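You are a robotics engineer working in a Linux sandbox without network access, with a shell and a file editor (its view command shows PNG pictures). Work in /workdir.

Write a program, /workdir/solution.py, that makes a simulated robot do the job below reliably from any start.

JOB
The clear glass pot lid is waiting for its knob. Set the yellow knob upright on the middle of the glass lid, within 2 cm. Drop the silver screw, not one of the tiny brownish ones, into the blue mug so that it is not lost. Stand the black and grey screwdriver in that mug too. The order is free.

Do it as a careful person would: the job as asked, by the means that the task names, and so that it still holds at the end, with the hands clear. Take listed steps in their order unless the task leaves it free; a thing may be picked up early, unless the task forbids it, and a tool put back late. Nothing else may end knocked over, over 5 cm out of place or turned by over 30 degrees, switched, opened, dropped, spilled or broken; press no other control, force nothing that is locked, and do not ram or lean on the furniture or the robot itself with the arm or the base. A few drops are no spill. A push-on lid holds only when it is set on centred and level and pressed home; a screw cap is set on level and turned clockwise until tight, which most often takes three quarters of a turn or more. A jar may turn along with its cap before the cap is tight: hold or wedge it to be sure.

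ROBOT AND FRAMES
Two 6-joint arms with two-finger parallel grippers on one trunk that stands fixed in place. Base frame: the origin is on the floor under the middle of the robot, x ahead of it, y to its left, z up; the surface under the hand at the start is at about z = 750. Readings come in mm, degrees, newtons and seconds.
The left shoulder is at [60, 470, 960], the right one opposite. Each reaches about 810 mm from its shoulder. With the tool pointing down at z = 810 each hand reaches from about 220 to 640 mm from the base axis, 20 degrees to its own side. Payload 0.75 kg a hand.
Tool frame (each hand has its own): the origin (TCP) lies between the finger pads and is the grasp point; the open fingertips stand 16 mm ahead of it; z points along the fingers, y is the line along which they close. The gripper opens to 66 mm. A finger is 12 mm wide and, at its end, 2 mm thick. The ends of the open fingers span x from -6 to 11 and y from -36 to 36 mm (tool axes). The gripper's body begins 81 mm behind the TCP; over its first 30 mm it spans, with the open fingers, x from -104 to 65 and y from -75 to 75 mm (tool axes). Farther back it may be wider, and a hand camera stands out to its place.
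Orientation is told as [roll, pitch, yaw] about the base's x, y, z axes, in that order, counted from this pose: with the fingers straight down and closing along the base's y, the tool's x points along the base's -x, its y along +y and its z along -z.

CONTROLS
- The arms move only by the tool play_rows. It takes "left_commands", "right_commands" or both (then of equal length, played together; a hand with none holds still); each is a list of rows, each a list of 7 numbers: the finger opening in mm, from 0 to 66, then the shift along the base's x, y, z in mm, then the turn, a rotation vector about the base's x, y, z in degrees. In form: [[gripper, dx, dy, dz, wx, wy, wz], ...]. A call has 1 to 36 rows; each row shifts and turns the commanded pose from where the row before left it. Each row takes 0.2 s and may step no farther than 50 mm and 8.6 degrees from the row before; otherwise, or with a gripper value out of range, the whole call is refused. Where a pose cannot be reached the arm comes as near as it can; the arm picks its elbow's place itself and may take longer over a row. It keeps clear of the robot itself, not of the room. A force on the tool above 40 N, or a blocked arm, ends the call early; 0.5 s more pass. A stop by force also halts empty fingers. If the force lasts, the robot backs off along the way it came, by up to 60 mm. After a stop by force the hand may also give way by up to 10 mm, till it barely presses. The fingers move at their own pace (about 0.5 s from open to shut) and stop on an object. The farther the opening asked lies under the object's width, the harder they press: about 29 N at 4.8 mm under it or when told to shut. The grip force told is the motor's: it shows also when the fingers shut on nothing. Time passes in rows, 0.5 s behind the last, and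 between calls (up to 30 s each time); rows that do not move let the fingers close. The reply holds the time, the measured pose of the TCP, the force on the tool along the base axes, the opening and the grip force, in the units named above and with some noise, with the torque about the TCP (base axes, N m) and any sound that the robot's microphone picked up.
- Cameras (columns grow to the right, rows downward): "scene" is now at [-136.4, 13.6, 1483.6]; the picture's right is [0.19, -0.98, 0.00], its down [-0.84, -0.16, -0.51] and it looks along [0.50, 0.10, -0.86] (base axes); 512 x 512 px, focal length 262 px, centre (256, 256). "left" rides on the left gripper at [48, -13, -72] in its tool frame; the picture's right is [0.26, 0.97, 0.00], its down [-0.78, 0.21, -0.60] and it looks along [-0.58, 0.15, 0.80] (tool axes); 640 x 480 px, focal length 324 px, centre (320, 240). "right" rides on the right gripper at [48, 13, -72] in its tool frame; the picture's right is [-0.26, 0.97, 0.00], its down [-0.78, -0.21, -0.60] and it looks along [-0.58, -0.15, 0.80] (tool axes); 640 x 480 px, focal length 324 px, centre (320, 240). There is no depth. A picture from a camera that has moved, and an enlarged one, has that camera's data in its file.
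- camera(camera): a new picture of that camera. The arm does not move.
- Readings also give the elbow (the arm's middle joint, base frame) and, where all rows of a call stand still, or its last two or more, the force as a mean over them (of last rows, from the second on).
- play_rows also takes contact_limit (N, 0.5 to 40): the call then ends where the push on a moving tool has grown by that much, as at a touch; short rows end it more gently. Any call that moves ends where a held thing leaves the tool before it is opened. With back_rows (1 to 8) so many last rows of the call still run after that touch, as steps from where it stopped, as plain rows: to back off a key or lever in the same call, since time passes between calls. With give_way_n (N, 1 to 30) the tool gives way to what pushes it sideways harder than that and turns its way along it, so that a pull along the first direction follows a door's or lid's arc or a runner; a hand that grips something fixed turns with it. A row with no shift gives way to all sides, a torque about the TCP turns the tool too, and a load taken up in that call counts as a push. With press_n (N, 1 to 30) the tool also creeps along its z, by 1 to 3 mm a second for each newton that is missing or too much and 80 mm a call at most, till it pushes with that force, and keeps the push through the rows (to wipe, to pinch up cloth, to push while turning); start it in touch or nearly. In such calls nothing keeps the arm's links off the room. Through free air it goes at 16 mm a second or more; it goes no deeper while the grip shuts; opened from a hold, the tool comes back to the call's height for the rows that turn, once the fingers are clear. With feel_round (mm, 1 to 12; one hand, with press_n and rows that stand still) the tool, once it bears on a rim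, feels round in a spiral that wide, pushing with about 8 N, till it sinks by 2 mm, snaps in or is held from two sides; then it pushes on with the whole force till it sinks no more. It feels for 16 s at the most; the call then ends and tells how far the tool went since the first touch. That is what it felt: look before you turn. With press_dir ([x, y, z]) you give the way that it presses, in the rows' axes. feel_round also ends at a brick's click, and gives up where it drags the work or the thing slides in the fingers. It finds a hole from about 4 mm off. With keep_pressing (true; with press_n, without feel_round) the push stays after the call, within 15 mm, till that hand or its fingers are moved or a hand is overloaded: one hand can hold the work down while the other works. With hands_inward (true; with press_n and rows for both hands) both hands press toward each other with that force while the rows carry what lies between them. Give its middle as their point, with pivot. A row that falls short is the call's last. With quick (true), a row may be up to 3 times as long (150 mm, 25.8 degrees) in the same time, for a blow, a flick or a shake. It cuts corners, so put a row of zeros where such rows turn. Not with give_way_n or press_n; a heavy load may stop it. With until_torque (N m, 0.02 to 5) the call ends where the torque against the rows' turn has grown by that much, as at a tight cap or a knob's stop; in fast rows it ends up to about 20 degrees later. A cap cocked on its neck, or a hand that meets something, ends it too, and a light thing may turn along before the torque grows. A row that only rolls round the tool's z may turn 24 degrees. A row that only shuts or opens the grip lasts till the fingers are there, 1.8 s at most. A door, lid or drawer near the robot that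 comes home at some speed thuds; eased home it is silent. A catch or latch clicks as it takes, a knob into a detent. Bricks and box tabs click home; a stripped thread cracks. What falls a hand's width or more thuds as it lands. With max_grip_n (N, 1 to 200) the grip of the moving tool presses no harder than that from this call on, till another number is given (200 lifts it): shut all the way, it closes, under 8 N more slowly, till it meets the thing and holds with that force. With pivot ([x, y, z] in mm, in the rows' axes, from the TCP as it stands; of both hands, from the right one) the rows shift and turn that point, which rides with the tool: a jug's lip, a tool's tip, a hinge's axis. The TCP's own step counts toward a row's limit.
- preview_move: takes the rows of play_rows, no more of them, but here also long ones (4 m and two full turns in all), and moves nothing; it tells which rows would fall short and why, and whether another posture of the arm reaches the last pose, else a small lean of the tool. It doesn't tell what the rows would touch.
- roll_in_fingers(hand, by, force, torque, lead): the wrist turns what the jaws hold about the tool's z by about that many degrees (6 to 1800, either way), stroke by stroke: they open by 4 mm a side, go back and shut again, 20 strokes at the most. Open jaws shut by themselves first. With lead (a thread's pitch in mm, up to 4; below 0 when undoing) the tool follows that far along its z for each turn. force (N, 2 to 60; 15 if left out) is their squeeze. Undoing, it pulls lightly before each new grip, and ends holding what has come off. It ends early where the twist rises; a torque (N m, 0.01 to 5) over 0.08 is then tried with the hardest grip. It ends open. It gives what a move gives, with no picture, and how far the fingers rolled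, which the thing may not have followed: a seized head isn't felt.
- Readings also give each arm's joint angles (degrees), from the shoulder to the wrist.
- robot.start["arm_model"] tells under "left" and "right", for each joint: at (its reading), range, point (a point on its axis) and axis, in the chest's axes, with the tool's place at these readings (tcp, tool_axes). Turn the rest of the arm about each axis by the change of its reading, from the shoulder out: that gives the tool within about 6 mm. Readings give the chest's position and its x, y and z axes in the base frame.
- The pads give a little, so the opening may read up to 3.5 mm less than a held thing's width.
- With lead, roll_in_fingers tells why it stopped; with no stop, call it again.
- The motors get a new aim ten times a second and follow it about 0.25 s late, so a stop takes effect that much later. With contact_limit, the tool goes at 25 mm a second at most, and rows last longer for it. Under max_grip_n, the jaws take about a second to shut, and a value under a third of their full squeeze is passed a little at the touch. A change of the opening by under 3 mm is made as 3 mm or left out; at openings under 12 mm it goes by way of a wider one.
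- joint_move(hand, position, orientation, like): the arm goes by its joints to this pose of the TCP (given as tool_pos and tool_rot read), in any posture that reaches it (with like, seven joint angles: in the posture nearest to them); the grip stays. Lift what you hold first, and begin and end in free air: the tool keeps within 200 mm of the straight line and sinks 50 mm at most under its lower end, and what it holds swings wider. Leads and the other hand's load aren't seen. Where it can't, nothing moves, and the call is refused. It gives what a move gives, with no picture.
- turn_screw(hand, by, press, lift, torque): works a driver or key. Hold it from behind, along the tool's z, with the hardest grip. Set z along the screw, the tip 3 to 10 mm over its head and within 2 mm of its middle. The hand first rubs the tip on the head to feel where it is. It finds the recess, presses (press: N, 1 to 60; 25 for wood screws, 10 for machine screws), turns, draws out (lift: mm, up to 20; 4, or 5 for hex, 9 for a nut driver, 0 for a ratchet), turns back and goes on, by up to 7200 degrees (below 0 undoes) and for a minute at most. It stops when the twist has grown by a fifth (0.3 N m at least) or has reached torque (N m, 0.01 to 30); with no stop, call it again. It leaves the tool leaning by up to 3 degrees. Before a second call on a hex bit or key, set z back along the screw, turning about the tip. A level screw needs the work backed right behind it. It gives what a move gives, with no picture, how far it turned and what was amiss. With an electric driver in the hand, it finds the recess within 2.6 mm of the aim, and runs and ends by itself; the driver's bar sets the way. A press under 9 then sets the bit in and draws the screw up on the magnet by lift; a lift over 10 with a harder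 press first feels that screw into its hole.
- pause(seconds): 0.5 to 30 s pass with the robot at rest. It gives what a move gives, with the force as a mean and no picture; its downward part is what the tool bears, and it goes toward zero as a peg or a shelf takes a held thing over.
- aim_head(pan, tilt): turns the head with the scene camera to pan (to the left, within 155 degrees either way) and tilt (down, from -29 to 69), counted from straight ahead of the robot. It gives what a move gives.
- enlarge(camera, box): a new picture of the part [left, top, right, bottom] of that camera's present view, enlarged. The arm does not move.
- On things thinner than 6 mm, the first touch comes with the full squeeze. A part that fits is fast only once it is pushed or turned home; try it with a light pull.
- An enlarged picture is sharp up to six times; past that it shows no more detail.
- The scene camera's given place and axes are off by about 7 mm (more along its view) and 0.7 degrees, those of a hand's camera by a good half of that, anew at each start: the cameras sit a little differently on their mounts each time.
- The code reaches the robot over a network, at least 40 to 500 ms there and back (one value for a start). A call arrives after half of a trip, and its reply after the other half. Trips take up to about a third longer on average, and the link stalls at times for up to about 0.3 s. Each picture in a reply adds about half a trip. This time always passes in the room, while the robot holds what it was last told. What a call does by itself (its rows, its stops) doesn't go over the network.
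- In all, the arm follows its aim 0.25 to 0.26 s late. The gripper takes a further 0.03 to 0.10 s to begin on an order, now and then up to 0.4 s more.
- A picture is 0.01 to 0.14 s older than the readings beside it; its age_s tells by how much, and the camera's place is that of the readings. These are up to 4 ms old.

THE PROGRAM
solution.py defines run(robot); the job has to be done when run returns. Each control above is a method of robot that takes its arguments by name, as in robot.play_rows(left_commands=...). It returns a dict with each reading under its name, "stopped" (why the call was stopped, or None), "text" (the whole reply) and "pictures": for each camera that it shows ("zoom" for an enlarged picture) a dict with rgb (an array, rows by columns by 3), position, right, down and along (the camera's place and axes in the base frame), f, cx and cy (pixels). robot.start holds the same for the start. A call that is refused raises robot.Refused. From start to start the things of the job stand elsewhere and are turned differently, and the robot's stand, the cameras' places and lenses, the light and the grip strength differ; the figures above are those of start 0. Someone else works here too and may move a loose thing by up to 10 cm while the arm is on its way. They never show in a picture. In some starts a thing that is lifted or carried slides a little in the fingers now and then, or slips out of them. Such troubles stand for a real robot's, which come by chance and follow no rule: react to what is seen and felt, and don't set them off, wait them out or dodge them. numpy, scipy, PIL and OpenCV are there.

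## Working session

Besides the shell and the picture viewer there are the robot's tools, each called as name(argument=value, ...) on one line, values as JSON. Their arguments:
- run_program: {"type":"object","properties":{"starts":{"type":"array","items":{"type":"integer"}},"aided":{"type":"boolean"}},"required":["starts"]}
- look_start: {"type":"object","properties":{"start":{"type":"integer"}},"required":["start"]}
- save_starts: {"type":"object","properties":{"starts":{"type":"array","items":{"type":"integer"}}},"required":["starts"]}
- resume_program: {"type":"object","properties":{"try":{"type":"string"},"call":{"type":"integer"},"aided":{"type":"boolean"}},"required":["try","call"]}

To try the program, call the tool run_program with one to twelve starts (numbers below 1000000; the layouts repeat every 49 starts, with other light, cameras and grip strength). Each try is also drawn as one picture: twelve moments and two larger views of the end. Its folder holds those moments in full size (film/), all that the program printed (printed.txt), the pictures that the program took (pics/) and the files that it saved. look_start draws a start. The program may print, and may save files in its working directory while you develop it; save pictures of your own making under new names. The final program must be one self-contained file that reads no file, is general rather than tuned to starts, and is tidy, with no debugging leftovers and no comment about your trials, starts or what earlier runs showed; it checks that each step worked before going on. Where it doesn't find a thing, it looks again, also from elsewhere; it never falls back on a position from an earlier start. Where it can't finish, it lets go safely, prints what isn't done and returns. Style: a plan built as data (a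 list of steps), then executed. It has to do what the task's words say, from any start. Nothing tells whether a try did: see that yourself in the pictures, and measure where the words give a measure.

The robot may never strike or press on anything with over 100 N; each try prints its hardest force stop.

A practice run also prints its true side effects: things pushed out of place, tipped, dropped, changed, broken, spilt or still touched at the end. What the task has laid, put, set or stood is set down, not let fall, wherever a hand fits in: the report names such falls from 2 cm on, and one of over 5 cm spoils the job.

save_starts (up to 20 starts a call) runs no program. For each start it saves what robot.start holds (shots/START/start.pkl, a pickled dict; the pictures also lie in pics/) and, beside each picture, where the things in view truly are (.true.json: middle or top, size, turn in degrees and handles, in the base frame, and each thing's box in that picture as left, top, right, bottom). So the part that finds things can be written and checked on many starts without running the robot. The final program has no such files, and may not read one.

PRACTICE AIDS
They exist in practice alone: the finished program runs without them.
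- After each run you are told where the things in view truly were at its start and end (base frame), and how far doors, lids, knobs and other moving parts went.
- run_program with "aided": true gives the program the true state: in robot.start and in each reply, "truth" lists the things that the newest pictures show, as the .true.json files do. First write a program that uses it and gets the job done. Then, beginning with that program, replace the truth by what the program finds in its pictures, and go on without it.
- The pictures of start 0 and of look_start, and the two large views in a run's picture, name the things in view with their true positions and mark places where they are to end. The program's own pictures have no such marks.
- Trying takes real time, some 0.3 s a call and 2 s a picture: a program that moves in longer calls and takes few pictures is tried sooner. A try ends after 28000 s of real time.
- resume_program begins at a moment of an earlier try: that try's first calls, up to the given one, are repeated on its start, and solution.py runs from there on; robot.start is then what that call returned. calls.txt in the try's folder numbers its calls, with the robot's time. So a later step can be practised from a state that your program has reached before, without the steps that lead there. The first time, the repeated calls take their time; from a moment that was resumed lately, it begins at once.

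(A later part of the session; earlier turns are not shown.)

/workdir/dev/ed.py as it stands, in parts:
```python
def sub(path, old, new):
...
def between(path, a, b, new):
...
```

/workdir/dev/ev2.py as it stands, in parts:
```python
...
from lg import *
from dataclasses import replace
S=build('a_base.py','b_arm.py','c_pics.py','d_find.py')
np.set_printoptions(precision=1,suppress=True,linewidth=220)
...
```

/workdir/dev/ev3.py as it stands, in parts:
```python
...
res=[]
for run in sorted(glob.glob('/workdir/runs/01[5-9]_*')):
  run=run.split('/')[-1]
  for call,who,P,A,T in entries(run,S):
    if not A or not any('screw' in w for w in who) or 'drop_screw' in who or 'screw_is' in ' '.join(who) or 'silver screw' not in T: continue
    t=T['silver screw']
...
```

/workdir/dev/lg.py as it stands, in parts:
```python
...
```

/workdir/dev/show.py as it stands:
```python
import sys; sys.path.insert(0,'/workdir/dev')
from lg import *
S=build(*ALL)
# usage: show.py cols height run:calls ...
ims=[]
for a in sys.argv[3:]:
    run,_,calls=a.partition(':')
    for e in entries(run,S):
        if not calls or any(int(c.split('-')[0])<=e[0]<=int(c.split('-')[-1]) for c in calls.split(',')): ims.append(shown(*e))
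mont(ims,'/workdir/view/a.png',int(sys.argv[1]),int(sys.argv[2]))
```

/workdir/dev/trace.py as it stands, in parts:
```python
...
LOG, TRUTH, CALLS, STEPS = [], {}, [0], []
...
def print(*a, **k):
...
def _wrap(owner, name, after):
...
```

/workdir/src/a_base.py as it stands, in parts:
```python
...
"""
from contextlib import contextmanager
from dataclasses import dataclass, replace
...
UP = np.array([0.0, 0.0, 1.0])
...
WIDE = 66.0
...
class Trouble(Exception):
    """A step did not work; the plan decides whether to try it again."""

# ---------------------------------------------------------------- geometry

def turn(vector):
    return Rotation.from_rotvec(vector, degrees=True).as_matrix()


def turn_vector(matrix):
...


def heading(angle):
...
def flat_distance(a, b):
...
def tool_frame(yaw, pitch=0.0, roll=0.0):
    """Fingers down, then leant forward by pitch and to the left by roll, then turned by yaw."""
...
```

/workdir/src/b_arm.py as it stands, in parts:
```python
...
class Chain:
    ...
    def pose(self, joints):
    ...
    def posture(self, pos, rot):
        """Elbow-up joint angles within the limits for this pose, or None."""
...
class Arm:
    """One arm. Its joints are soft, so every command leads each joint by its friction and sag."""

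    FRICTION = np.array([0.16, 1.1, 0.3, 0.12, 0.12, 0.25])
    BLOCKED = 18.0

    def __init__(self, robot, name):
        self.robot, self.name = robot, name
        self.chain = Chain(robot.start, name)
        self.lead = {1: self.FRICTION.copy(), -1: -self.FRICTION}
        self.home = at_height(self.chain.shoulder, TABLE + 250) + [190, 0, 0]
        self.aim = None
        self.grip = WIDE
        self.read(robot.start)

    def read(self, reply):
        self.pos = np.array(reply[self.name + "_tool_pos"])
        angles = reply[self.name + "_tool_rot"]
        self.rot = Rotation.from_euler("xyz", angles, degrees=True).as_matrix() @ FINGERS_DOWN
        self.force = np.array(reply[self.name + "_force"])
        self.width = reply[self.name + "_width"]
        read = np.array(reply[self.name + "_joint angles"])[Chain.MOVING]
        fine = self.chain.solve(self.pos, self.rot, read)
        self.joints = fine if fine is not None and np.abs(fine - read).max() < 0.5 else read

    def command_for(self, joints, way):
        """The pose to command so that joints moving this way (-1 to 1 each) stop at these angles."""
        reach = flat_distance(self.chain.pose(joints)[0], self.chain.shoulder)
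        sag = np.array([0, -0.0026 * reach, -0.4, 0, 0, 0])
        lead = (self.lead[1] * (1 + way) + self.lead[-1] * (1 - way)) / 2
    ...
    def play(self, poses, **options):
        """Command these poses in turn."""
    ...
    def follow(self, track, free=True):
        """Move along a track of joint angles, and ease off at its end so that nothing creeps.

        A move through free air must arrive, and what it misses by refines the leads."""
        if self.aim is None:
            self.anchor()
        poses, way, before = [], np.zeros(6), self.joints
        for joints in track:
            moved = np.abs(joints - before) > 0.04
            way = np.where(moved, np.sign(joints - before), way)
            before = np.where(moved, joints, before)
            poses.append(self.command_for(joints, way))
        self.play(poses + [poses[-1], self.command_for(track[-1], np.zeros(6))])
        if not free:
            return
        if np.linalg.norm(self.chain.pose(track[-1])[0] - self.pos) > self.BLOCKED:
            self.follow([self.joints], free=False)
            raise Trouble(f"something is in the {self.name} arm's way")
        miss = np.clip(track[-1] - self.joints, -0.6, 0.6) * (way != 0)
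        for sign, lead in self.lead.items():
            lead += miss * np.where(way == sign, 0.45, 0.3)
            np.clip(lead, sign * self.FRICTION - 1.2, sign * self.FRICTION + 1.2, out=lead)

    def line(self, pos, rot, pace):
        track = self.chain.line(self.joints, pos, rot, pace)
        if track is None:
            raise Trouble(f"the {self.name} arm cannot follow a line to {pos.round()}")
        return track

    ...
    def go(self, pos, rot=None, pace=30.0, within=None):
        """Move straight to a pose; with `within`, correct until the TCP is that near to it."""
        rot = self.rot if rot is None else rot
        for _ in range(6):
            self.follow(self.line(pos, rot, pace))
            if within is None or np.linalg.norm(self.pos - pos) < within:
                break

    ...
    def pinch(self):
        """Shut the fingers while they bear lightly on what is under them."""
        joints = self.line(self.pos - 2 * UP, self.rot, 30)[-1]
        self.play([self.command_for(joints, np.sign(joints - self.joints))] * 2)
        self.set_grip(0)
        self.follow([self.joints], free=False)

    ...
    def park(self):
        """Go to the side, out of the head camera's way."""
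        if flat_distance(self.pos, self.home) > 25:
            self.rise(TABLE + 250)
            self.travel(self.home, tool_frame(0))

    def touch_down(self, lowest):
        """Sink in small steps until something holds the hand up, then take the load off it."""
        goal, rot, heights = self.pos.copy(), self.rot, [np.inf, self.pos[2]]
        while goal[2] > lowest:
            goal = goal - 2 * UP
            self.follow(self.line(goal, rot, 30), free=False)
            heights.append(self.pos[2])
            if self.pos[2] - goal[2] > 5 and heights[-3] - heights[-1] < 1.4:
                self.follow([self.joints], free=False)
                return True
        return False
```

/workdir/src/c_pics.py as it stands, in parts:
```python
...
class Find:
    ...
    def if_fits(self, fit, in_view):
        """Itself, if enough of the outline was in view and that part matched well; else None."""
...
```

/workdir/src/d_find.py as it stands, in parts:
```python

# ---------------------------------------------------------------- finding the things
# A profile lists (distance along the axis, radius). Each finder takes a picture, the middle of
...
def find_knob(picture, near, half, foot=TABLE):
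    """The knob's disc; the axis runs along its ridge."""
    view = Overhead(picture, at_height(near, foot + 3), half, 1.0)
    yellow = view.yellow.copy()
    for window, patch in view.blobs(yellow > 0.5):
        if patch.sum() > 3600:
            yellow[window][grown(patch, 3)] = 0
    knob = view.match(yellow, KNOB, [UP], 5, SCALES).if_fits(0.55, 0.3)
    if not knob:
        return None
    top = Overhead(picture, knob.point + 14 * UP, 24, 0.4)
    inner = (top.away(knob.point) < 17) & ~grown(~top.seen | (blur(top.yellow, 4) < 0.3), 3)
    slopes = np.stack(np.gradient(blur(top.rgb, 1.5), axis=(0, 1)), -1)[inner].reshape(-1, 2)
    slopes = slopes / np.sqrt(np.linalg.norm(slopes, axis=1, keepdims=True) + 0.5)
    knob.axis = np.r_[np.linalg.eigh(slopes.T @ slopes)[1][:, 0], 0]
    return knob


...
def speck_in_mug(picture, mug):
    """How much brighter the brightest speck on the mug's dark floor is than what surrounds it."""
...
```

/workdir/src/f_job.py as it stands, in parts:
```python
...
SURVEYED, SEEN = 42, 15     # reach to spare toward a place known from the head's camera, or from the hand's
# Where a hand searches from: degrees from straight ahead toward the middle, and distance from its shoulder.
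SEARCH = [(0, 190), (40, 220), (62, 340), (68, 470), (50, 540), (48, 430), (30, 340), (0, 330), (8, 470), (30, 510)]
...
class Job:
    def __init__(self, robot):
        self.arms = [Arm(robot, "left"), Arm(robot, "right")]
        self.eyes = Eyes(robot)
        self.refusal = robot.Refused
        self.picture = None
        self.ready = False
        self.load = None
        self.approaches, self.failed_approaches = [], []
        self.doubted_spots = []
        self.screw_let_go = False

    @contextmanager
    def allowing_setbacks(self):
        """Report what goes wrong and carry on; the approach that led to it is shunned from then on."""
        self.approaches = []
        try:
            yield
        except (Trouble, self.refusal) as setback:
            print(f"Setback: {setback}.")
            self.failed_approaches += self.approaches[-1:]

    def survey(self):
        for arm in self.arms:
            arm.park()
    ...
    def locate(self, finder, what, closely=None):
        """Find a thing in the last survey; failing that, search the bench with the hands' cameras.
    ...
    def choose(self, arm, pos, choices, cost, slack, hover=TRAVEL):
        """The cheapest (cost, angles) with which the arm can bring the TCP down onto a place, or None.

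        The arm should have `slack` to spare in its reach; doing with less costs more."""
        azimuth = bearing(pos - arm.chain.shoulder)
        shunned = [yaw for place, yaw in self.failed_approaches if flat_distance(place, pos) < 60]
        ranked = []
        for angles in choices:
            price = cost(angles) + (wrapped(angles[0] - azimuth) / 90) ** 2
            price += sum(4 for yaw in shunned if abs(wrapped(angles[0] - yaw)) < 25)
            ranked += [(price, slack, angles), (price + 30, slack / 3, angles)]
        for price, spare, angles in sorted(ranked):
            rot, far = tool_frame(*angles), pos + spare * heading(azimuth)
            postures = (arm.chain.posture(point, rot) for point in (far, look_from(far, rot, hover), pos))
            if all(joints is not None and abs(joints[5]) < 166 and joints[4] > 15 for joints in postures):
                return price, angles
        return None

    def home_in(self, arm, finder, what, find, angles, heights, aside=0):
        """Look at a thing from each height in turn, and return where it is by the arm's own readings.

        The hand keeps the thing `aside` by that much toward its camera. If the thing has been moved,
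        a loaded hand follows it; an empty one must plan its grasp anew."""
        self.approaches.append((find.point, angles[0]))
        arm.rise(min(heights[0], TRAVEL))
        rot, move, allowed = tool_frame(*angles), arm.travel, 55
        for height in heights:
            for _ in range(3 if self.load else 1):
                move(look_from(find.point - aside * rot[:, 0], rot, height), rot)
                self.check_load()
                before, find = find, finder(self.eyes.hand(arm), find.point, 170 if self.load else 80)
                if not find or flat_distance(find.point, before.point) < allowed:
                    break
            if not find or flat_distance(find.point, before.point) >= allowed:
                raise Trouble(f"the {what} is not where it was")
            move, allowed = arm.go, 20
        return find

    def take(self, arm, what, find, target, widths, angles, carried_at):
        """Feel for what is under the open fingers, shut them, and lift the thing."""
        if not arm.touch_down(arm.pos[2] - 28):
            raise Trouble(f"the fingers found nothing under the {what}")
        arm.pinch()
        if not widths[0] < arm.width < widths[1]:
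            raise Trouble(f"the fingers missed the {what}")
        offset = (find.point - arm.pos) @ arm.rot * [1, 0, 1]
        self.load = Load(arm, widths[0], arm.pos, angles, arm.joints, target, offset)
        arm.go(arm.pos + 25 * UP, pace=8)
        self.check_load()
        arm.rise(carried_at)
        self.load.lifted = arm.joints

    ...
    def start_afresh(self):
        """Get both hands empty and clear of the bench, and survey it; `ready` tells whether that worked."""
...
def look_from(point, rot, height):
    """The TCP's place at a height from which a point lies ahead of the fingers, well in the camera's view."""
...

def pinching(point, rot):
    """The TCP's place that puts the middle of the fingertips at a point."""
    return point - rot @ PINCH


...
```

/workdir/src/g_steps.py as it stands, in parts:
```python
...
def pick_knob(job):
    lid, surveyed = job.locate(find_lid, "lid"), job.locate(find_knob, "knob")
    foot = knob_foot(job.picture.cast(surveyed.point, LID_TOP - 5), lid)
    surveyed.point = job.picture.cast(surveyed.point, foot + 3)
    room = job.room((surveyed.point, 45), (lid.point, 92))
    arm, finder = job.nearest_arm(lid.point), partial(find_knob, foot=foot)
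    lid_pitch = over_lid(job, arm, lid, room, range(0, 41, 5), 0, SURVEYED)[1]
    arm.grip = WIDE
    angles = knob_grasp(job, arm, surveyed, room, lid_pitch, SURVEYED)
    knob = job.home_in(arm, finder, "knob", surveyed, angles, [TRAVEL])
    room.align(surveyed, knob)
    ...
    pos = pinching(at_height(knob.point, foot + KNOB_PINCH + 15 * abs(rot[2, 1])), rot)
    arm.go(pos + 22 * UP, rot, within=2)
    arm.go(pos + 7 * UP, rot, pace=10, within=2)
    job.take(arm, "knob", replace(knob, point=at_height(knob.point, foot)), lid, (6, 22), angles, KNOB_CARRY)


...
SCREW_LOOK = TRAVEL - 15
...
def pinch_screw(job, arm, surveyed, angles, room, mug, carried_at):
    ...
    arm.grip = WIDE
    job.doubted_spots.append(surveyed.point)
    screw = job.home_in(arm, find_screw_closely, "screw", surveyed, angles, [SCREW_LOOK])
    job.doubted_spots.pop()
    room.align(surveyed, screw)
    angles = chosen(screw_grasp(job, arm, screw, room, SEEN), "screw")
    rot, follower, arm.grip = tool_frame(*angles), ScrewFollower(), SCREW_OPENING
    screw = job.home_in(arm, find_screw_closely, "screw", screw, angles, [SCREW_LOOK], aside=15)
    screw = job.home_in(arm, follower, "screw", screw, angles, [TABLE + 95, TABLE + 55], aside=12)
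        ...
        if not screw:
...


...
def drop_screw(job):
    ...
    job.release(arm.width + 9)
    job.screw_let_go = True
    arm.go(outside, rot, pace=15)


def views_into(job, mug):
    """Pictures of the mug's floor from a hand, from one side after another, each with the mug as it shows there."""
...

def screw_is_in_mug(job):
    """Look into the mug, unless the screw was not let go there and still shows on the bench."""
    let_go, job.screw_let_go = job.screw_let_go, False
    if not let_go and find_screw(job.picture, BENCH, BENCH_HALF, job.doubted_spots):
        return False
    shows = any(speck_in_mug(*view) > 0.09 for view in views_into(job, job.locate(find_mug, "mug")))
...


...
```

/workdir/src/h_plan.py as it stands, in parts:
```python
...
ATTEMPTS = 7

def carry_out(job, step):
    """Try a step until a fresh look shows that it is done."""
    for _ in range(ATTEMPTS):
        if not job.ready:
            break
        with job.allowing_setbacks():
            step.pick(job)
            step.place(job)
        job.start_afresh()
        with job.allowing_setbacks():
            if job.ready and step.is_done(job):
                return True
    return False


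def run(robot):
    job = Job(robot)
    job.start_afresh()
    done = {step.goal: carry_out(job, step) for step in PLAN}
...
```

```bash
cd /workdir && python3 - <<'E'
import sys; sys.path.insert(0,'dev')
from ed import *
sub('d_find.py','SCALES).if_fits(0.55, 0.3)\n    if not knob','SCALES).if_fits(0.5, 0.3)\n    if not knob')
sub('a_base.py','from contextlib import','import re\nfrom contextlib import')
sub('a_base.py','''

# ---------------------------------------------------------------- geometry''','''

class Gone(Trouble):
    """A close look did not show a thing where it was expected."""


# ---------------------------------------------------------------- geometry''')
sub('b_arm.py','''    BLOCKED = 18.0
''','''    BLOCKED = 20.0      # a miss that friction and sag do not explain
    BORNE = 7.0         # an upward force, in N, that friction does not explain
''')
sub('b_arm.py','''        self.lead = {1: self.FRICTION.copy(), -1: -self.FRICTION}
        self.home''','''        self.home''')
sub('b_arm.py','''        self.grip = WIDE
        self.read(robot.start)

''','''        self.grip = WIDE
        self.forget_leads()
        self.read(robot.start)

    def forget_leads(self):
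        self.lead = {1: self.FRICTION.copy(), -1: -self.FRICTION}

    @property
    def parked(self):
        return flat_distance(self.pos, self.home) < 25

    @property
    def feeling_step(self):
        """The step with which to feel for things; the arm is stiffer near its shoulder."""
        return np.clip(flat_distance(self.pos, self.chain.shoulder) / 190, 1, 2.3)

''')
sub('b_arm.py','''        miss = np.clip(track[-1] - self.joints, -0.6, 0.6) * (way != 0)
''','''        miss = np.clip(track[-1] - self.joints, -0.6, 0.6) * (way != 0) * (self.force[2] < self.BORNE)
''')
sub('b_arm.py','''    def line(self, pos, rot, pace):
        track = self.chain.line(self.joints''','''    def may_take(self, postures):
        """Whether the robot, which keeps its arms off its own body, would let the arm take these in turn."""
        lead_in = [self.joints + part / 8 * (postures[0] - self.joints) for part in range(1, 8)]
        poses = [self.aim or (self.pos, self.rot)] + [self.chain.pose(joints) for joints in lead_in + postures]
        rows = [np.r_[self.grip, to[0] - at[0], turn_vector(to[1] @ at[1].T)].tolist()
                for at, to in zip(poses, poses[1:])]
        reply = self.robot.preview_move(**{self.name + "_commands": rows})
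        short_rows = reply.get(self.name + " hand would fall short", "").partition("(")[0]
        return all(int(row) <= len(lead_in) for row in re.findall(r"\\d+", short_rows))

    def line(self, pos, rot, pace):
        track = self.chain.line(self.joints''')
sub('b_arm.py','''with `within`, correct until the TCP is that near to it."""''','''with `within`, correct until the TCP is that near to it or is held up."""''')
sub('b_arm.py','''np.linalg.norm(self.pos - pos) < within:''','''np.linalg.norm(self.pos - pos) < within or self.force[2] > self.BORNE:''')
sub('b_arm.py','self.line(self.pos - 2 * UP, self.rot, 30)[-1]','self.line(self.pos - self.feeling_step * UP, self.rot, 30)[-1]')
sub('b_arm.py','if flat_distance(self.pos, self.home) > 25:','if not self.parked:')
between('b_arm.py','    def touch_down',None,'''    def touch_down(self, lowest):
        """Sink in small steps until something holds the hand up, then take the load off it."""
        goal, rot, step, heights = self.pos.copy(), self.rot, self.feeling_step, [np.inf, self.pos[2]]
        while goal[2] > lowest:
            goal = goal - step * UP
            self.follow(self.line(goal, rot, 30), free=False)
            heights.append(self.pos[2])
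            stalled = self.pos[2] - goal[2] > 2.5 * step and heights[-3] - heights[-1] < 0.7 * step
            if stalled or self.force[2] > 2 * self.BORNE:
                self.follow([self.joints], free=False)
                return True
        return False
''')
sub('f_job.py','''        self.screw_let_go = False
''','')
sub('f_job.py','''            self.failed_approaches += self.approaches[-1:]
''','''            self.failed_approaches += self.approaches[-1:]
            for arm in self.arms:
                arm.forget_leads()
''')
between('f_job.py','        for price, spare, angles in sorted(ranked):','    def home_in','''        for price, spare, angles in sorted(ranked):
            rot = tool_frame(*angles)
            far, near = (descent(arm, point, rot, hover) for point in (pos + spare * heading(azimuth), pos - MARGIN))
            if far and near and arm.may_take(near):
                return price, angles
        return None

''')
sub('f_job.py','''def pinching(''','''def descent(arm, pos, rot, hover):
    """The postures on the way down to a pose, or None unless all leave the wrist some play."""
    postures = []
    for point in (look_from(pos, rot, hover), look_from(pos, rot, (hover + 2 * pos[2]) / 3), pos):
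        joints = arm.chain.posture(point, rot)
        if joints is None or abs(joints[5]) > 166 or joints[4] < 15:
            return None
        postures.append(joints)
    return postures


def pinching(''')
sub('f_job.py','''# Where a hand searches from''','''MARGIN = np.array([5.0, 0.0, 5.0])      # room to spare toward the robot's body
# Where a hand searches from''')
sub('f_job.py','raise Trouble(f"the {what} is not where it was")','raise Gone(f"the {what} is not where it was")')
sub('f_job.py','arm.touch_down(arm.pos[2] - 28)','arm.touch_down(arm.pos[2] - 32)')
sub('g_steps.py','''    arm.go(pos + 22 * UP, rot, within=2)
    arm.go(pos + 7 * UP, rot, pace=10, within=2)
''','''    arm.go(pos + 24 * UP, rot, within=2)
    arm.go(pos + 11 * UP, rot, pace=10, within=2)
''')
sub('g_steps.py','''    job.doubted_spots.append(surveyed.point)
    screw = job.home_in(arm, find_screw_closely, "screw", surveyed, angles, [SCREW_LOOK])
    job.doubted_spots.pop()
''','''    try:
        screw = job.home_in(arm, find_screw_closely, "screw", surveyed, angles, [SCREW_LOOK])
    except Gone:
        job.doubted_spots.append(surveyed.point)
        raise
''')
sub('g_steps.py','''    job.screw_let_go = True
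''','')
between('g_steps.py','def screw_is_in_mug','# ------','''def screw_is_in_mug(job):
    return any(speck_in_mug(*view) > 0.17 for view in views_into(job, job.locate(find_mug, "mug")))


''')
between('h_plan.py','def carry_out','def run','''def carry_out(job, step):
    """Try a step until a fresh look shows that it is done."""
    done = False
    for _ in range(ATTEMPTS):
        if done or not job.ready:
            break
        with job.allowing_setbacks():
            step.pick(job)
            step.place(job)
        job.start_afresh()
        with job.allowing_setbacks():
            done = job.ready and step.is_done(job)
        if job.ready and not all(arm.parked for arm in job.arms):
            job.start_afresh()
    return done


''')
E
cat >> dev/trace.py <<'E'
_wrap(Arm, 'may_take', lambda r, arm, p: r or print(f'      [{CALLS[0]}] refused posture', p[-1]))
E
./mk.sh dev/trace.py
```

```text
1378 solution.py
```

run_program(starts=[28,15,14,9,25,32], aided=true)

```text
start 28: the program ran to its end; ended at 356 s after 292 calls; force stops 0; side effects: none; picture: runs/021_start28/film.png
truly, at the start (base frame, mm): lid knob middle [230.0, 403.0, 762.0], turned 60.0 degrees; glass lid middle [507.0, 231.0, 761.0], turned 138.0 degrees; silver screw middle [300.0, 126.0, 757.0], turned 22.0 degrees; mug middle [499.0, -185.0, 797.0], turned -81.0 degrees; cross-head screwdriver middle [300.0, -102.0, 762.0], turned 0.0 degrees; round base cover middle [591.0, -8.0, 848.0], turned -90.0 degrees; black screw middle [591.0, -8.0, 844.0], turned -90.0 degrees; electric pot middle [560.0, -9.0, 802.0], turned -90.0 degrees; lid latch middle [763.0, -159.0, 922.0], turned to -0.0 degrees (shut 0.0, open 60.0)
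truly, at the end (base frame, mm): lid knob middle [499.0, 232.0, 783.0], turned 153.0 degrees; glass lid middle [507.0, 231.0, 761.0], turned 138.0 degrees; silver screw middle [513.0, -175.0, 760.0], turned 146.0 degrees; mug middle [500.0, -184.0, 797.0], turned -84.0 degrees; cross-head screwdriver middle [498.0, -167.0, 869.0], turned -51.0 degrees; power bank middle [466.0, 579.0, 762.0], turned -85.0 degrees; microfibre cloth middle [546.0, -430.0, 772.0], its own corners [[576.0, -342.0, 753.0], [658.0, -510.0, 757.0], [516.0, -511.0, 759.0], [488.0, -350.0, 753.0]], 38% lying open; click pen middle [572.0, 480.0, 758.0], turned -104.0 degrees
truly, parts that move: lid latch turns from 0 (shut) to 60 (open) degrees: -0 at the start, -0 to -0 on the way, -0 at the end; power bank button slides from 0 (shut) to 1 (open) mm: -0 at the start, -0 to -0 on the way, -0 at the end; pen button slides from 0 (shut) to 5 (open) mm: -0 at the start, -0 to -0 on the way, -0 at the end; pot switch turns from -12 (shut) to 12 (open) degrees: -12 at the start, -12 to -12 on the way, -12 at the end; rice cooker lid turns from 0 (shut) to 93 (open) degrees: -0 at the start, -0 to -0 on the way, -0 at the end; cook lever slides from 0 (shut) to 12 (open) mm: -0 at the start, -0 to -0 on the way, -0 at the end
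Setback: the knob is not where it was.
Done: the knob stands on the middle of the lid
Done: the silver screw is in the mug
Done: the screwdriver stands in the mug
END {'lid knob': ([499.0, 232.0, 783.0], 0), 'glass lid': ([507.0, 231.0, 761.0], 0), 'silver screw': ([513.0, -175.0, 760.0], 79), 'mug': ([500.0, -184.0, 797.0], 0), 'cross-head screwdriver': ([498.0, -167.0, 869.0], 180)}

start 15: the program ran to its end; ended at 387 s after 216 calls; force stops 0; side effects: none; picture: runs/021_start15/film.png
truly, at the start (base frame, mm): lid knob middle [235.0, 397.0, 762.0], turned -48.0 degrees; glass lid middle [561.0, 244.0, 761.0], turned 21.0 degrees; silver screw middle [407.0, -17.0, 757.0], turned 64.0 degrees; mug middle [463.0, -188.0, 797.0], turned -28.0 degrees; cross-head screwdriver middle [300.0, -102.0, 762.0], turned 0.0 degrees; round base cover middle [591.0, -8.0, 848.0], turned -90.0 degrees; black screw middle [591.0, -8.0, 844.0], turned -90.0 degrees; electric pot middle [560.0, -9.0, 802.0], turned -90.0 degrees; click pen middle [572.0, 480.0, 758.0], turned -104.0 degrees; power bank middle [466.0, 579.0, 762.0], turned -85.0 degrees; lid latch middle [763.0, -159.0, 922.0], turned to -0.0 degrees (shut 0.0, open 60.0)
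truly, at the end (base frame, mm): lid knob middle [563.0, 247.0, 783.0], turned -32.0 degrees; glass lid middle [561.0, 244.0, 761.0], turned 21.0 degrees; mug middle [463.0, -188.0, 797.0], turned -28.0 degrees; cross-head screwdriver middle [468.0, -157.0, 865.0], turned -50.0 degrees; power bank middle [466.0, 579.0, 762.0], turned -85.0 degrees; microfibre cloth middle [546.0, -430.0, 772.0], its own corners [[576.0, -342.0, 753.0], [658.0, -510.0, 757.0], [516.0, -511.0, 759.0], [488.0, -350.0, 753.0]], 38% lying open; click pen middle [572.0, 480.0, 758.0], turned -104.0 degrees
truly, parts that move: lid latch turns from 0 (shut) to 60 (open) degrees: -0 at the start, -0 to -0 on the way, -0 at the end; power bank button slides from 0 (shut) to 1 (open) mm: -0 at the start, -0 to -0 on the way, -0 at the end; pen button slides from 0 (shut) to 5 (open) mm: -0 at the start, -0 to -0 on the way, -0 at the end; cook lever slides from 0 (shut) to 12 (open) mm: -0 at the start, -0 to -0 on the way, -0 at the end; rice cooker lid turns from 0 (shut) to 93 (open) degrees: -0 at the start, -0 to -0 on the way, -0 at the end
Setback: the knob is not where it was.
Done: the knob stands on the middle of the lid
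Done: the silver screw is in the mug
Done: the screwdriver stands in the mug
END {'lid knob': ([563.0, 247.0, 783.0], 0), 'glass lid': ([561.0, 244.0, 761.0], 0), 'silver screw': ([447.0, -186.0, 760.0], 79), 'mug': ([463.0, -188.0, 797.0], 0), 'cross-head screwdriver': ([468.0, -157.0, 865.0], 158)}

start 14: the program ran to its end; ended at 512 s after 322 calls; force stops 0; side effects: none; picture: runs/021_start14/film.png
truly, at the start (base frame, mm): lid knob middle [217.0, 359.0, 762.0], turned -51.0 degrees; glass lid middle [518.0, 210.0, 761.0], turned 160.0 degrees; silver screw middle [392.0, 150.0, 757.0], turned -14.0 degrees; mug middle [443.0, -189.0, 797.0], turned 25.0 degrees; cross-head screwdriver middle [300.0, -102.0, 762.0], turned 0.0 degrees; round base cover middle [591.0, -8.0, 848.0], turned -90.0 degrees; electric pot middle [560.0, -9.0, 802.0], turned -90.0 degrees; pot switch middle [620.0, 73.0, 826.0], turned to -12.0 degrees (shut -12.0, open 12.0)
truly, at the end (base frame, mm): lid knob middle [526.0, 206.0, 783.0], turned 153.0 degrees; glass lid middle [518.0, 210.0, 761.0], turned 160.0 degrees; silver screw middle [453.0, -186.0, 760.0], turned 52.0 degrees; mug middle [443.0, -189.0, 797.0], turned 25.0 degrees; cross-head screwdriver middle [434.0, -167.0, 867.0], turned -6.0 degrees; power bank middle [466.0, 579.0, 762.0], turned -85.0 degrees; microfibre cloth middle [546.0, -430.0, 772.0], its own corners [[576.0, -342.0, 753.0], [658.0, -510.0, 757.0], [516.0, -511.0, 759.0], [488.0, -350.0, 753.0]], 38% lying open; click pen middle [572.0, 480.0, 758.0], turned -104.0 degrees
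truly, parts that move: pot switch turns from -12 (shut) to 12 (open) degrees: -12 at the start, -12 to -12 on the way, -12 at the end; power bank button slides from 0 (shut) to 1 (open) mm: -0 at the start, -0 to -0 on the way, -0 at the end; pen button slides from 0 (shut) to 5 (open) mm: -0 at the start, -0 to -0 on the way, -0 at the end; lid latch turns from 0 (shut) to 60 (open) degrees: -0 at the start, -0 to -0 on the way, -0 at the end; cook lever slides from 0 (shut) to 12 (open) mm: -0 at the start, -0 to -0 on the way, -0 at the end
Setback: the screw is not between the fingers.
Done: the knob stands on the middle of the lid
Done: the silver screw is in the mug
Done: the screwdriver stands in the mug
END {'lid knob': ([526.0, 206.0, 783.0], 0), 'glass lid': ([518.0, 210.0, 761.0], 0), 'silver screw': ([453.0, -186.0, 760.0], 79), 'mug': ([443.0, -189.0, 797.0], 0), 'cross-head screwdriver': ([434.0, -167.0, 867.0], 162)}

start 9: the program ran to its end; ended at 296 s after 244 calls; force stops 0; side effects: none; picture: runs/021_start9/film.png
truly, at the start (base frame, mm): lid knob middle [367.0, 259.0, 762.0], turned -148.0 degrees; glass lid middle [530.0, 268.0, 761.0], turned -107.0 degrees; mug middle [495.0, -212.0, 797.0], turned -80.0 degrees; cross-head screwdriver middle [350.0, -102.0, 762.0], turned 0.0 degrees; pot switch middle [670.0, 73.0, 826.0], turned to -12.0 degrees (shut -12.0, open 12.0); round base cover middle [641.0, -8.0, 848.0], turned -90.0 degrees; electric pot middle [610.0, -9.0, 802.0], turned -90.0 degrees
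truly, at the end (base frame, mm): lid knob middle [533.0, 271.0, 783.0], turned 149.0 degrees; glass lid middle [530.0, 268.0, 761.0], turned -107.0 degrees; silver screw middle [489.0, -180.0, 760.0], turned 93.0 degrees; mug middle [495.0, -212.0, 797.0], turned -80.0 degrees; cross-head screwdriver middle [510.0, -170.0, 868.0], turned -9.0 degrees; power bank middle [516.0, 580.0, 762.0], turned -85.0 degrees; microfibre cloth middle [596.0, -430.0, 772.0], its own corners [[626.0, -342.0, 753.0], [708.0, -510.0, 757.0], [566.0, -510.0, 759.0], [538.0, -350.0, 753.0]], 38% lying open; click pen middle [622.0, 480.0, 758.0], turned -104.0 degrees
truly, parts that move: pot switch turns from -12 (shut) to 12 (open) degrees: -12 at the start, -12 to -12 on the way, -12 at the end; power bank button slides from 0 (shut) to 1 (open) mm: -0 at the start, -0 to -0 on the way, -0 at the end; cook lever slides from 0 (shut) to 12 (open) mm: -0 at the start, -0 to -0 on the way, -0 at the end; rice cooker lid turns from 0 (shut) to 93 (open) degrees: -0 at the start, -0 to -0 on the way, -0 at the end; lid latch turns from 0 (shut) to 60 (open) degrees: -0 at the start, -0 to -0 on the way, -0 at the end
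Done: the knob stands on the middle of the lid
Done: the silver screw is in the mug
Done: the screwdriver stands in the mug
END {'lid knob': ([533.0, 271.0, 783.0], 0), 'glass lid': ([530.0, 268.0, 761.0], 0), 'mug': ([495.0, -212.0, 797.0], 0), 'cross-head screwdriver': ([510.0, -170.0, 868.0], 165), 'silver screw': ([489.0, -180.0, 760.0], 79)}

start 25: the program ran to its end; ended at 272 s after 219 calls; force stops 0; side effects: none; picture: runs/021_start25/film.png
truly, at the start (base frame, mm): lid knob middle [349.0, 198.0, 762.0], turned 0.0 degrees; glass lid middle [588.0, 213.0, 761.0], turned -96.0 degrees; mug middle [544.0, -233.0, 797.0], turned 146.0 degrees; cross-head screwdriver middle [400.0, -152.0, 762.0], turned 0.0 degrees
truly, at the end (base frame, mm): lid knob middle [595.0, 211.0, 783.0], turned -31.0 degrees; glass lid middle [588.0, 213.0, 761.0], turned -96.0 degrees; mug middle [544.0, -233.0, 797.0], turned 146.0 degrees; cross-head screwdriver middle [576.0, -246.0, 869.0], turned -16.0 degrees; power bank middle [566.0, 530.0, 762.0], turned -85.0 degrees
truly, parts that move: power bank button slides from 0 (shut) to 1 (open) mm: -0 at the start, -0 to -0 on the way, -0 at the end; pot switch turns from -12 (shut) to 12 (open) degrees: -12 at the start, -12 to -12 on the way, -12 at the end; pen button slides from 0 (shut) to 5 (open) mm: -0 at the start, -0 to -0 on the way, -0 at the end; lid latch turns from 0 (shut) to 60 (open) degrees: -0 at the start, -0 to -0 on the way, -0 at the end; cook lever slides from 0 (shut) to 12 (open) mm: -0 at the start, -0 to -0 on the way, -0 at the end; rice cooker lid turns from 0 (shut) to 93 (open) degrees: -0 at the start, -0 to -0 on the way, -0 at the end
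Setback: the knob is not where it was.
Done: the knob stands on the middle of the lid
Done: the silver screw is in the mug
Done: the screwdriver stands in the mug
END {'lid knob': ([595.0, 211.0, 783.0], 0), 'glass lid': ([588.0, 213.0, 761.0], 0), 'mug': ([544.0, -233.0, 797.0], 0), 'cross-head screwdriver': ([576.0, -246.0, 869.0], 180), 'silver screw': ([571.0, -234.0, 760.0], 79)}

start 32: the program ran to its end; ended at 302 s after 177 calls; force stops 0; side effects: none; picture: runs/021_start32/film.png
truly, at the start (base frame, mm): lid knob middle [337.0, 410.0, 762.0], turned 45.0 degrees; glass lid middle [450.0, 230.0, 761.0], turned 112.0 degrees; mug middle [592.0, -198.0, 797.0], turned -26.0 degrees; cross-head screwdriver middle [400.0, -102.0, 762.0], turned 0.0 degrees; round base cover middle [691.0, -8.0, 848.0], turned -90.0 degrees; electric pot middle [660.0, -9.0, 802.0], turned -90.0 degrees
truly, at the end (base frame, mm): lid knob middle [453.0, 224.0, 783.0], turned -37.0 degrees; glass lid middle [450.0, 230.0, 761.0], turned 112.0 degrees; silver screw middle [504.0, 92.0, 757.0], turned -164.0 degrees; mug middle [592.0, -198.0, 797.0], turned -26.0 degrees; cross-head screwdriver middle [573.0, -188.0, 869.0], turned -9.0 degrees; power bank middle [566.0, 580.0, 762.0], turned -85.0 degrees
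truly, parts that move: power bank button slides from 0 (shut) to 1 (open) mm: -0 at the start, -0 to -0 on the way, -0 at the end; pen button slides from 0 (shut) to 5 (open) mm: -0 at the start, -0 to -0 on the way, -0 at the end; pot switch turns from -12 (shut) to 12 (open) degrees: -12 at the start, -12 to -12 on the way, -12 at the end; cook lever slides from 0 (shut) to 12 (open) mm: -0 at the start, -0 to -0 on the way, -0 at the end; rice cooker lid turns from 0 (shut) to 93 (open) degrees: -0 at the start, -0 to -0 on the way, -0 at the end; lid latch turns from 0 (shut) to 60 (open) degrees: -0 at the start, -0 to -0 on the way, -0 at the end
Setback: the screw is not between the fingers.
Done: the knob stands on the middle of the lid
Done: the silver screw is in the mug
Done: the screwdriver stands in the mug
END {'lid knob': ([453.0, 224.0, 783.0], 0), 'glass lid': ([450.0, 230.0, 761.0], 0), 'mug': ([592.0, -198.0, 797.0], 0), 'cross-head screwdriver': ([573.0, -188.0, 869.0], 180), 'silver screw': ([504.0, 92.0, 757.0], 0)}
```

```bash
cd /workdir && grep -n -A22 "find_screw " runs/021_start32/trace.txt | head -50 | cut -c1-200; for s in 28 15 25 14; do echo == $s; grep -B7 -A1 "Setback" runs/021_start$s/trace.txt | cut -c1-200; done; grep -c refused runs/021_*/trace.txt; grep -h speck runs/021_*/trace.txt | tr -d '\n'
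```

```text
31:   [82] find_screw [511.8 109.6 757. ] ax [0. 0. 1.] s78.15 v1.00
32-   choose left 1.8 [-75   8   7]
33-   choose right None
34-   [85] find_screw_closely [500.3  85.2 763.3] ax [-0. -0. -1.] s0.60 v1.00
35-   choose left 0.8 [-75   8   0]
36-   [88] find_screw_closely [496.8  84.7 763.3] ax [-0. -0. -1.] s0.71 v1.00
37-   [90] follow [499.6  89.2 763.3] ax [-0. -0. -1.] s0.75 [0.75, 0.55, 0.35]
38-   [92] follow [502.1  92.  763.3] ax [-0. -0. -1.] s0.68 [1.43, 0.92, 0.73]
39-   [99] follow [503.8  92.5 763.3] ax [-0. -0. -1.] s0.68 [2.11, 1.26, 1.14]
40-   [101] follow None [2.38, 1.45, 1.38]
41-Setback: the screw is not between the fingers.
42-      [102] MISS left [-1.2  0.1  7.2] at [498.7  98.  992.8] lead [0.2 0.8 0.4 0.1 0.1 0.2] [-0.2 -1.3 -0.2 -0.1 -0.1 -0.3]
43-   [109] find_mug [ 586. -176.  845.] ax [0. 0. 1.] s0.84 v1.00
44-   [111] find_mug [ 581. -186.  845.] ax [0. 0. 1.] s0.30 v0.33
45-   [111] speck 0.000
46-   [113] find_mug [ 577. -187.  845.] ax [0. 0. 1.] s0.52 v0.56
47-   [113] speck 0.293
48-   [121] find_mug [ 586. -176.  845.] ax [0. 0. 1.] s0.84 v1.00
49-   [121] find_driver [405. -59. 762.] ax [-0.  1.  0.] s0.72 v1.00
50-   choose right 10.5 [ 92. -10. -10.]
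51-   [124] find_driver [405. -68. 762.] ax [-0.  1.  0.] s0.63 v0.66
52-   choose right 9.7 [ 91. -15. -10.]
53-   [127] find_driver [404. -68. 762.] ax [-0.  1.  0.] s0.65 v0.68
== 28
      [31] refused posture [  11.6   12.3  147.9   19.8   35.4 -123.9]
   choose left 5.8 [-134.1   10.   -10. ]
   [34] find_knob [224. 399. 753.] ax [-0.6 -0.8  0. ] s0.88 v1.00
   choose left 7.0 [-140.   15.  -10.]
   [37] find_knob [225. 399. 753.] ax [-0.5 -0.8  0. ] s0.81 v1.00
      [38] true lid knob [232.0, 341.0, 762.0] yaw 69.0 tilt 0
   [39] find_knob [224. 338. 753.] ax [-0.4 -0.9  0. ] s0.52 v0.58
Setback: the knob is not where it was.
   [47] find_lid [509. 225. 752.] ax [0. 0. 1.] s1.02 v1.00
== 15
   [28] find_knob [238. 399. 753.] ax [ 0.6 -0.8  0. ] s0.59 v0.85
   choose left 0.0 [-30   0   0]
   choose left 5.0 [125.4   5.   10. ]
   [32] find_knob [235. 398. 753.] ax [ 0.7 -0.7  0. ] s0.84 v1.00
   choose left 5.4 [134.3   5.   10. ]
   [35] find_knob [235. 397. 753.] ax [ 0.7 -0.7  0. ] s0.82 v1.00
   [37] find_knob None
Setback: the knob is not where it was.
   [45] find_lid [560. 252. 752.] ax [0. 0. 1.] s0.99 v1.00
== 25
   choose left 9.0 [-30  15   0]
   choose left 2.5 [ 2. 15.  0.]
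   [44] find_knob [350. 190. 753.] ax [-1. -0.  0.] s0.94 v1.00
   choose left 2.5 [ 0.9 15.   0. ]
   [47] find_knob [349. 191. 753.] ax [-1. -0.  0.] s0.92 v1.00
      [48] true lid knob [407.0, 241.0, 762.0] yaw -10.0 tilt 0
   [49] find_knob [403. 234. 753.] ax [-1.  -0.1  0. ] s0.52 v0.73
Setback: the knob is not where it was.
   [57] find_lid [593. 216. 752.] ax [0. 0. 1.] s1.00 v1.00
== 14
      [106] MISS left [-4.   2.1 -7.9] at [402.4 143.4 852.9] lead [ 0.6  0.1  1.5 -0.1 -1.1  0.6] [ 0.1 -1.7  0.9 -0.6 -1.3  0.1]
   [107] follow [395.5 145.8 763.3] ax [-0. -0. -1.] s0.84 [0.84, 0.7, 0.37]
   [109] follow [393.5 145.8 763.3] ax [-0. -0. -1.] s0.86 [1.7, 1.35, 0.73]
      [110] MISS left [-2.7  3.2 -6.3] at [398.4 140.5 792.3] lead [ 0.5  0.2  1.5 -0.1 -1.1  0.6] [ 0.  -1.6  0.9 -0.6 -1.3  0.1]
   [116] follow [391.8 145.8 763.3] ax [-0. -0. -1.] s0.86 [2.56, 1.82, 1.11]
      [117] true silver screw [347.0, 188.0, 753.0] yaw 31.0 tilt 79
   [123] follow None [2.56, 1.82, 1.11]
Setback: the screw is not between the fingers.
      [125] MISS left [-4.7  2.1 -7.6] at [ 254.7  468.  1007.6] lead [ 0.   0.8  0.8  0.1 -0.4  0.1] [-0.4 -1.6  0.2 -0.2 -0.5 -0.5]
runs/021_start14/trace.txt:7
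runs/021_start15/trace.txt:1
runs/021_start25/trace.txt:0
runs/021_start28/trace.txt:4
runs/021_start32/trace.txt:0
runs/021_start9/trace.txt:0
   [133] speck 0.088   [135] speck 0.077   [137] speck 0.086   [140] speck 0.075   [143] speck 0.105   [268] speck 0.757   [155] speck 0.496   [156] speck 0.236   [222] speck 0.408   [111] speck 0.000   [113] speck 0.293   [187] speck 0.394
```

```bash
cd /workdir && python3 dev/show.py 3 400 021_start32:92-101,111-113 021_start15:37; sed -n 1,200p runs/021_start14/trace.txt | grep -n "MISS\|touch" | cut -c1-200 | head -30
```

```text
18:   [62] touch True [221.5 365.  777.8] z/lag/F 778.9/-0/-2 778.6/0/-4 777.6/0/0 777.5/1/-2 777.3/2/-2 777.2/3/-4 777.8/1/-10
33:   [88] touch True [527.8 202.1 818.4] z/lag/F 819.8/2/-3 819.2/4/-2 817.6/5/-1 814.2/3/-1 814.3/6/1 812.6/6/-1 818.4/6/-2
47:      [106] MISS left [-4.   2.1 -7.9] at [402.4 143.4 852.9] lead [ 0.6  0.1  1.5 -0.1 -1.1  0.6] [ 0.1 -1.7  0.9 -0.6 -1.3  0.1]
50:      [110] MISS left [-2.7  3.2 -6.3] at [398.4 140.5 792.3] lead [ 0.5  0.2  1.5 -0.1 -1.1  0.6] [ 0.  -1.6  0.9 -0.6 -1.3  0.1]
55:      [125] MISS left [-4.7  2.1 -7.6] at [ 254.7  468.  1007.6] lead [ 0.   0.8  0.8  0.1 -0.4  0.1] [-0.4 -1.6  0.2 -0.2 -0.5 -0.5]
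81:   [188] touch True [354.5 181.3 765.4] z/lag/F 770.9/1/-2 769.1/2/0 766.4/1/-3 765.3/2/-1 765.2/4/4 765.2/6/7 765.4/0/-3
94:   [208] touch True [282.   40.1 764.8] z/lag/F 770.9/1/-2 769.8/2/-2 767.3/2/-1 764.5/2/-1 765.2/5/2 764.5/6/2 764.8/0/-3
109:   [241] touch True [280.8  51.8 770.2] z/lag/F 771.8/0/-0 771.8/2/2 770.2/3/2 770.2/5/5 770.1/8/6 770.2/0/-0
136:   [291] touch True [295.  -70.1 768.9] z/lag/F 769.7/0/-0 768.6/-1/0 768.6/2/4 769.8/5/3 768.9/7/6 768.9/-0/1
153:   [312] touch True [ 450.5 -182.5  915.9] z/lag/F 920.6/1/-3 916.3/-1/-5 916.3/1/-3 916.4/3/-1 916.1/5/0 915.8/7/1 915.9/0/-4
```

View /workdir/view/a.png

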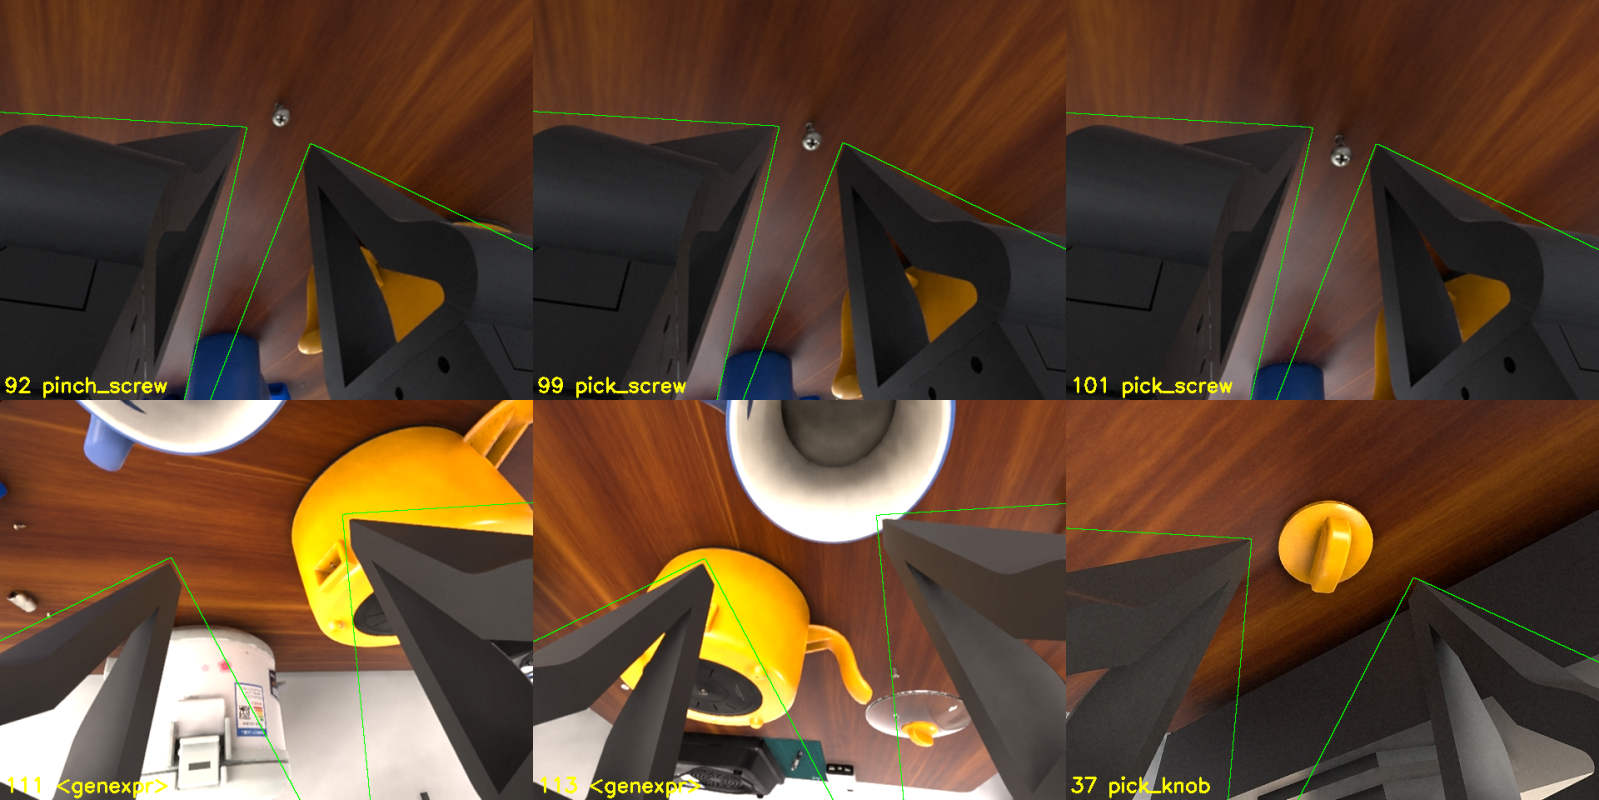

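```bash
cd /workdir && sed -n 3,46p runs/021_start14/trace.txt | cut -c1-200; sed -i 's/01\[5-9\]_\*/0[12][1678]_*/' dev/ev3.py; sed -i "s/  run=run.split('\/')\[-1\]/  run=run.split('\/')[-1]\n  if not os.path.exists(f'\/workdir\/runs\/{run}\/log.pkl') or run[:3]=='011': continue/" dev/ev3.py; sed -i "s/or 'screw_is' in ' '.join(who)/or 'screw_is' in ' '.join(who) or 'views_into' in who/" dev/ev3.py; time python3 dev/ev3.py
```

```text
   [28] find_lid [519.5 202.5 752. ] ax [0. 0. 1.] s1.02 v1.00
   [28] find_knob [220. 354. 753.] ax [ 0.4 -0.9  0. ] s0.44 v0.56
   choose left 0.0 [-30   0   0]
      [30] refused posture [ 33.9  17.7 138.6   3.9  45.8 156.8]
      [31] refused posture [ 32.6  15.  141.9   6.4  40.7 153.7]
      [32] refused posture [ 28.3  12.  146.5  14.9  33.9 157.2]
      [33] refused posture [ 38.1  17.7 138.5  -1.7  46.  150.8]
      [34] refused posture [ 36.1  15.3 141.4   1.   41.2 146.9]
      [35] refused posture [ 31.   12.6 145.2   9.7  35.5 149.6]
   choose left 24.0 [158.  20. -10.]
   [39] find_knob [226. 359. 753.] ax [ 0.6 -0.8  0. ] s0.77 v1.00
      [40] refused posture [ 31.6  15.4 141.3   4.5  41.2 151.5]
   choose left 8.5 [140.1  10.   10. ]
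   [44] find_knob [222. 364. 753.] ax [ 0.6 -0.8  0. ] s0.83 v1.00
   [46] find_knob [219. 363. 753.] ax [ 0.6 -0.8  0. ] s0.73 v1.00
   [62] touch True [221.5 365.  777.8] z/lag/F 778.9/-0/-2 778.6/0/-4 777.6/0/0 777.5/1/-2 777.3/2/-2 777.2/3/-4 777.8/1/-10
      [64] true lid knob [221.0, 362.0, 762.0] yaw -36.0 tilt 1
   [64] grip left 0 -> 13.2 at [221.5 364.8 778.1]
      [66] true lid knob [225.0, 360.0, 793.0] yaw -36.0 tilt 8
      [67] true lid knob [226.0, 359.0, 807.0] yaw -36.0 tilt 9
   choose left 0.0 [-30  10   0]
      [69] true lid knob [481.0, 228.0, 804.0] yaw 152.0 tilt 5
   [71] find_lid [521.  205.5 752. ] ax [0. 0. 1.] s0.45 v0.46
   choose left 0.0 [-30  10   0]
      [73] true lid knob [484.0, 230.0, 804.0] yaw 153.0 tilt 4
   [74] find_lid [521.  205.5 752. ] ax [0. 0. 1.] s0.43 v0.45
      [75] true lid knob [521.0, 210.0, 812.0] yaw 152.0 tilt 4
      [76] true lid knob [521.0, 208.0, 797.0] yaw 153.0 tilt 4
      [85] true lid knob [523.0, 208.0, 790.0] yaw 153.0 tilt 4
      [88] true lid knob [527.0, 206.0, 795.0] yaw 153.0 tilt 4
   [88] touch True [527.8 202.1 818.4] z/lag/F 819.8/2/-3 819.2/4/-2 817.6/5/-1 814.2/3/-1 814.3/6/1 812.6/6/-1 818.4/6/-2
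      [89] true lid knob [526.0, 206.0, 783.0] yaw 153.0 tilt 0
   [89] grip left 32 -> 31.8 at [528.6 201.7 818.6]
   [98] find_lid [519.5 202.5 752. ] ax [0. 0. 1.] s1.02 v1.00
   [98] find_knob [528.5 199.5 775. ] ax [-0.9  0.5  0. ] s0.85 v1.00
   [98] find_mug [ 430. -206.  845.] ax [0. 0. 1.] s0.85 v1.00
   choose left None
   choose right 2.0 [30 14  0]
   [99] find_screw [397.3 144.  757. ] ax [0. 0. 1.] s54.99 v1.00
   choose left 0.0 [-45   0   0]
   choose right None
   [102] find_screw_closely [397.8 144.8 763.3] ax [-0. -0. -1.] s0.84 v1.00
   choose left 0.0 [-45   0   0]
   [105] find_screw_closely [398.5 145.3 763.3] ax [-0. -0. -1.] s0.93 v1.00
016_start8 65 0 893 [0.7  0.02 0.73 0.06 0.77 0.12 0.77 0.12]
017_start6 125 0 807 [ 0.53  0.03  0.44 -0.    0.59  0.04  0.5  -0.01]
017_start6 129 0 778 [ 0.35 -0.08  0.36 -0.04  0.58  0.1   0.42 -0.02]
017_start6 132 0 777 [0.38 0.01 0.45 0.03 0.57 0.08 0.48 0.03]
017_start6 146 0 805 [ 0.53  0.01  0.46 -0.02  0.61  0.    0.48 -0.03]
017_start6 150 0 777 [ 0.33 -0.09  0.34 -0.07  0.55  0.05  0.37 -0.05]
017_start6 156 0 777 [ 0.36 -0.08  0.43 -0.01  0.55  0.09  0.46 -0.02]
018_start6 92 2 894 [0.28 0.08 0.49 0.18 0.49 0.18 0.49 0.16]
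018_start6 94 2 893 [0.32 0.06 0.54 0.17 0.54 0.17 0.53 0.11]
018_start6 96 2 846 [0.3  0.08 0.55 0.24 0.55 0.24 0.55 0.22]
018_start6 98 2 805 [0.32 0.15 0.5  0.33 0.5  0.33 0.52 0.36]
018_start6 101 2 785 [0.31 0.15 0.5  0.32 0.5  0.32 0.51 0.34]
018_start6 103 2 772 [0.31 0.19 0.41 0.26 0.41 0.26 0.43 0.28]
021_start14 123 2 776 [ 0. -0.  0.  0.  0.  0.  0.  0.]
021_start32 101 0 773 [0.32 0.05 0.64 0.21 0.68 0.17 0.66 0.22]
021_start9 88 0 894 [ 0.8  -0.04  0.84 -0.04  0.76 -0.04  0.88 -0.02]
0 850 64 min [ 0.6  -0.04  0.58 -0.04  0.58 -0.04  0.53 -0.02] mean [0.81 0.23 0.81 0.24 0.81 0.24 0.78 0.24]
0 0 92 min [ 0.32 -0.09  0.34 -0.07  0.55  0.    0.37 -0.05] mean [0.81 0.3  0.82 0.32 0.83 0.32 0.83 0.34]
2 850 28 min [0.28 0.05 0.49 0.01 0.49 0.02 0.49 0.01] mean [0.76 0.3  0.78 0.29 0.73 0.25 0.78 0.28]
2 0 37 min [ 0. -0.  0.  0.  0.  0.  0.  0.] mean [0.73 0.33 0.76 0.35 0.66 0.26 0.77 0.35]
real	1m43.553s
user	1m44.536s
sys	0m3.416s
```

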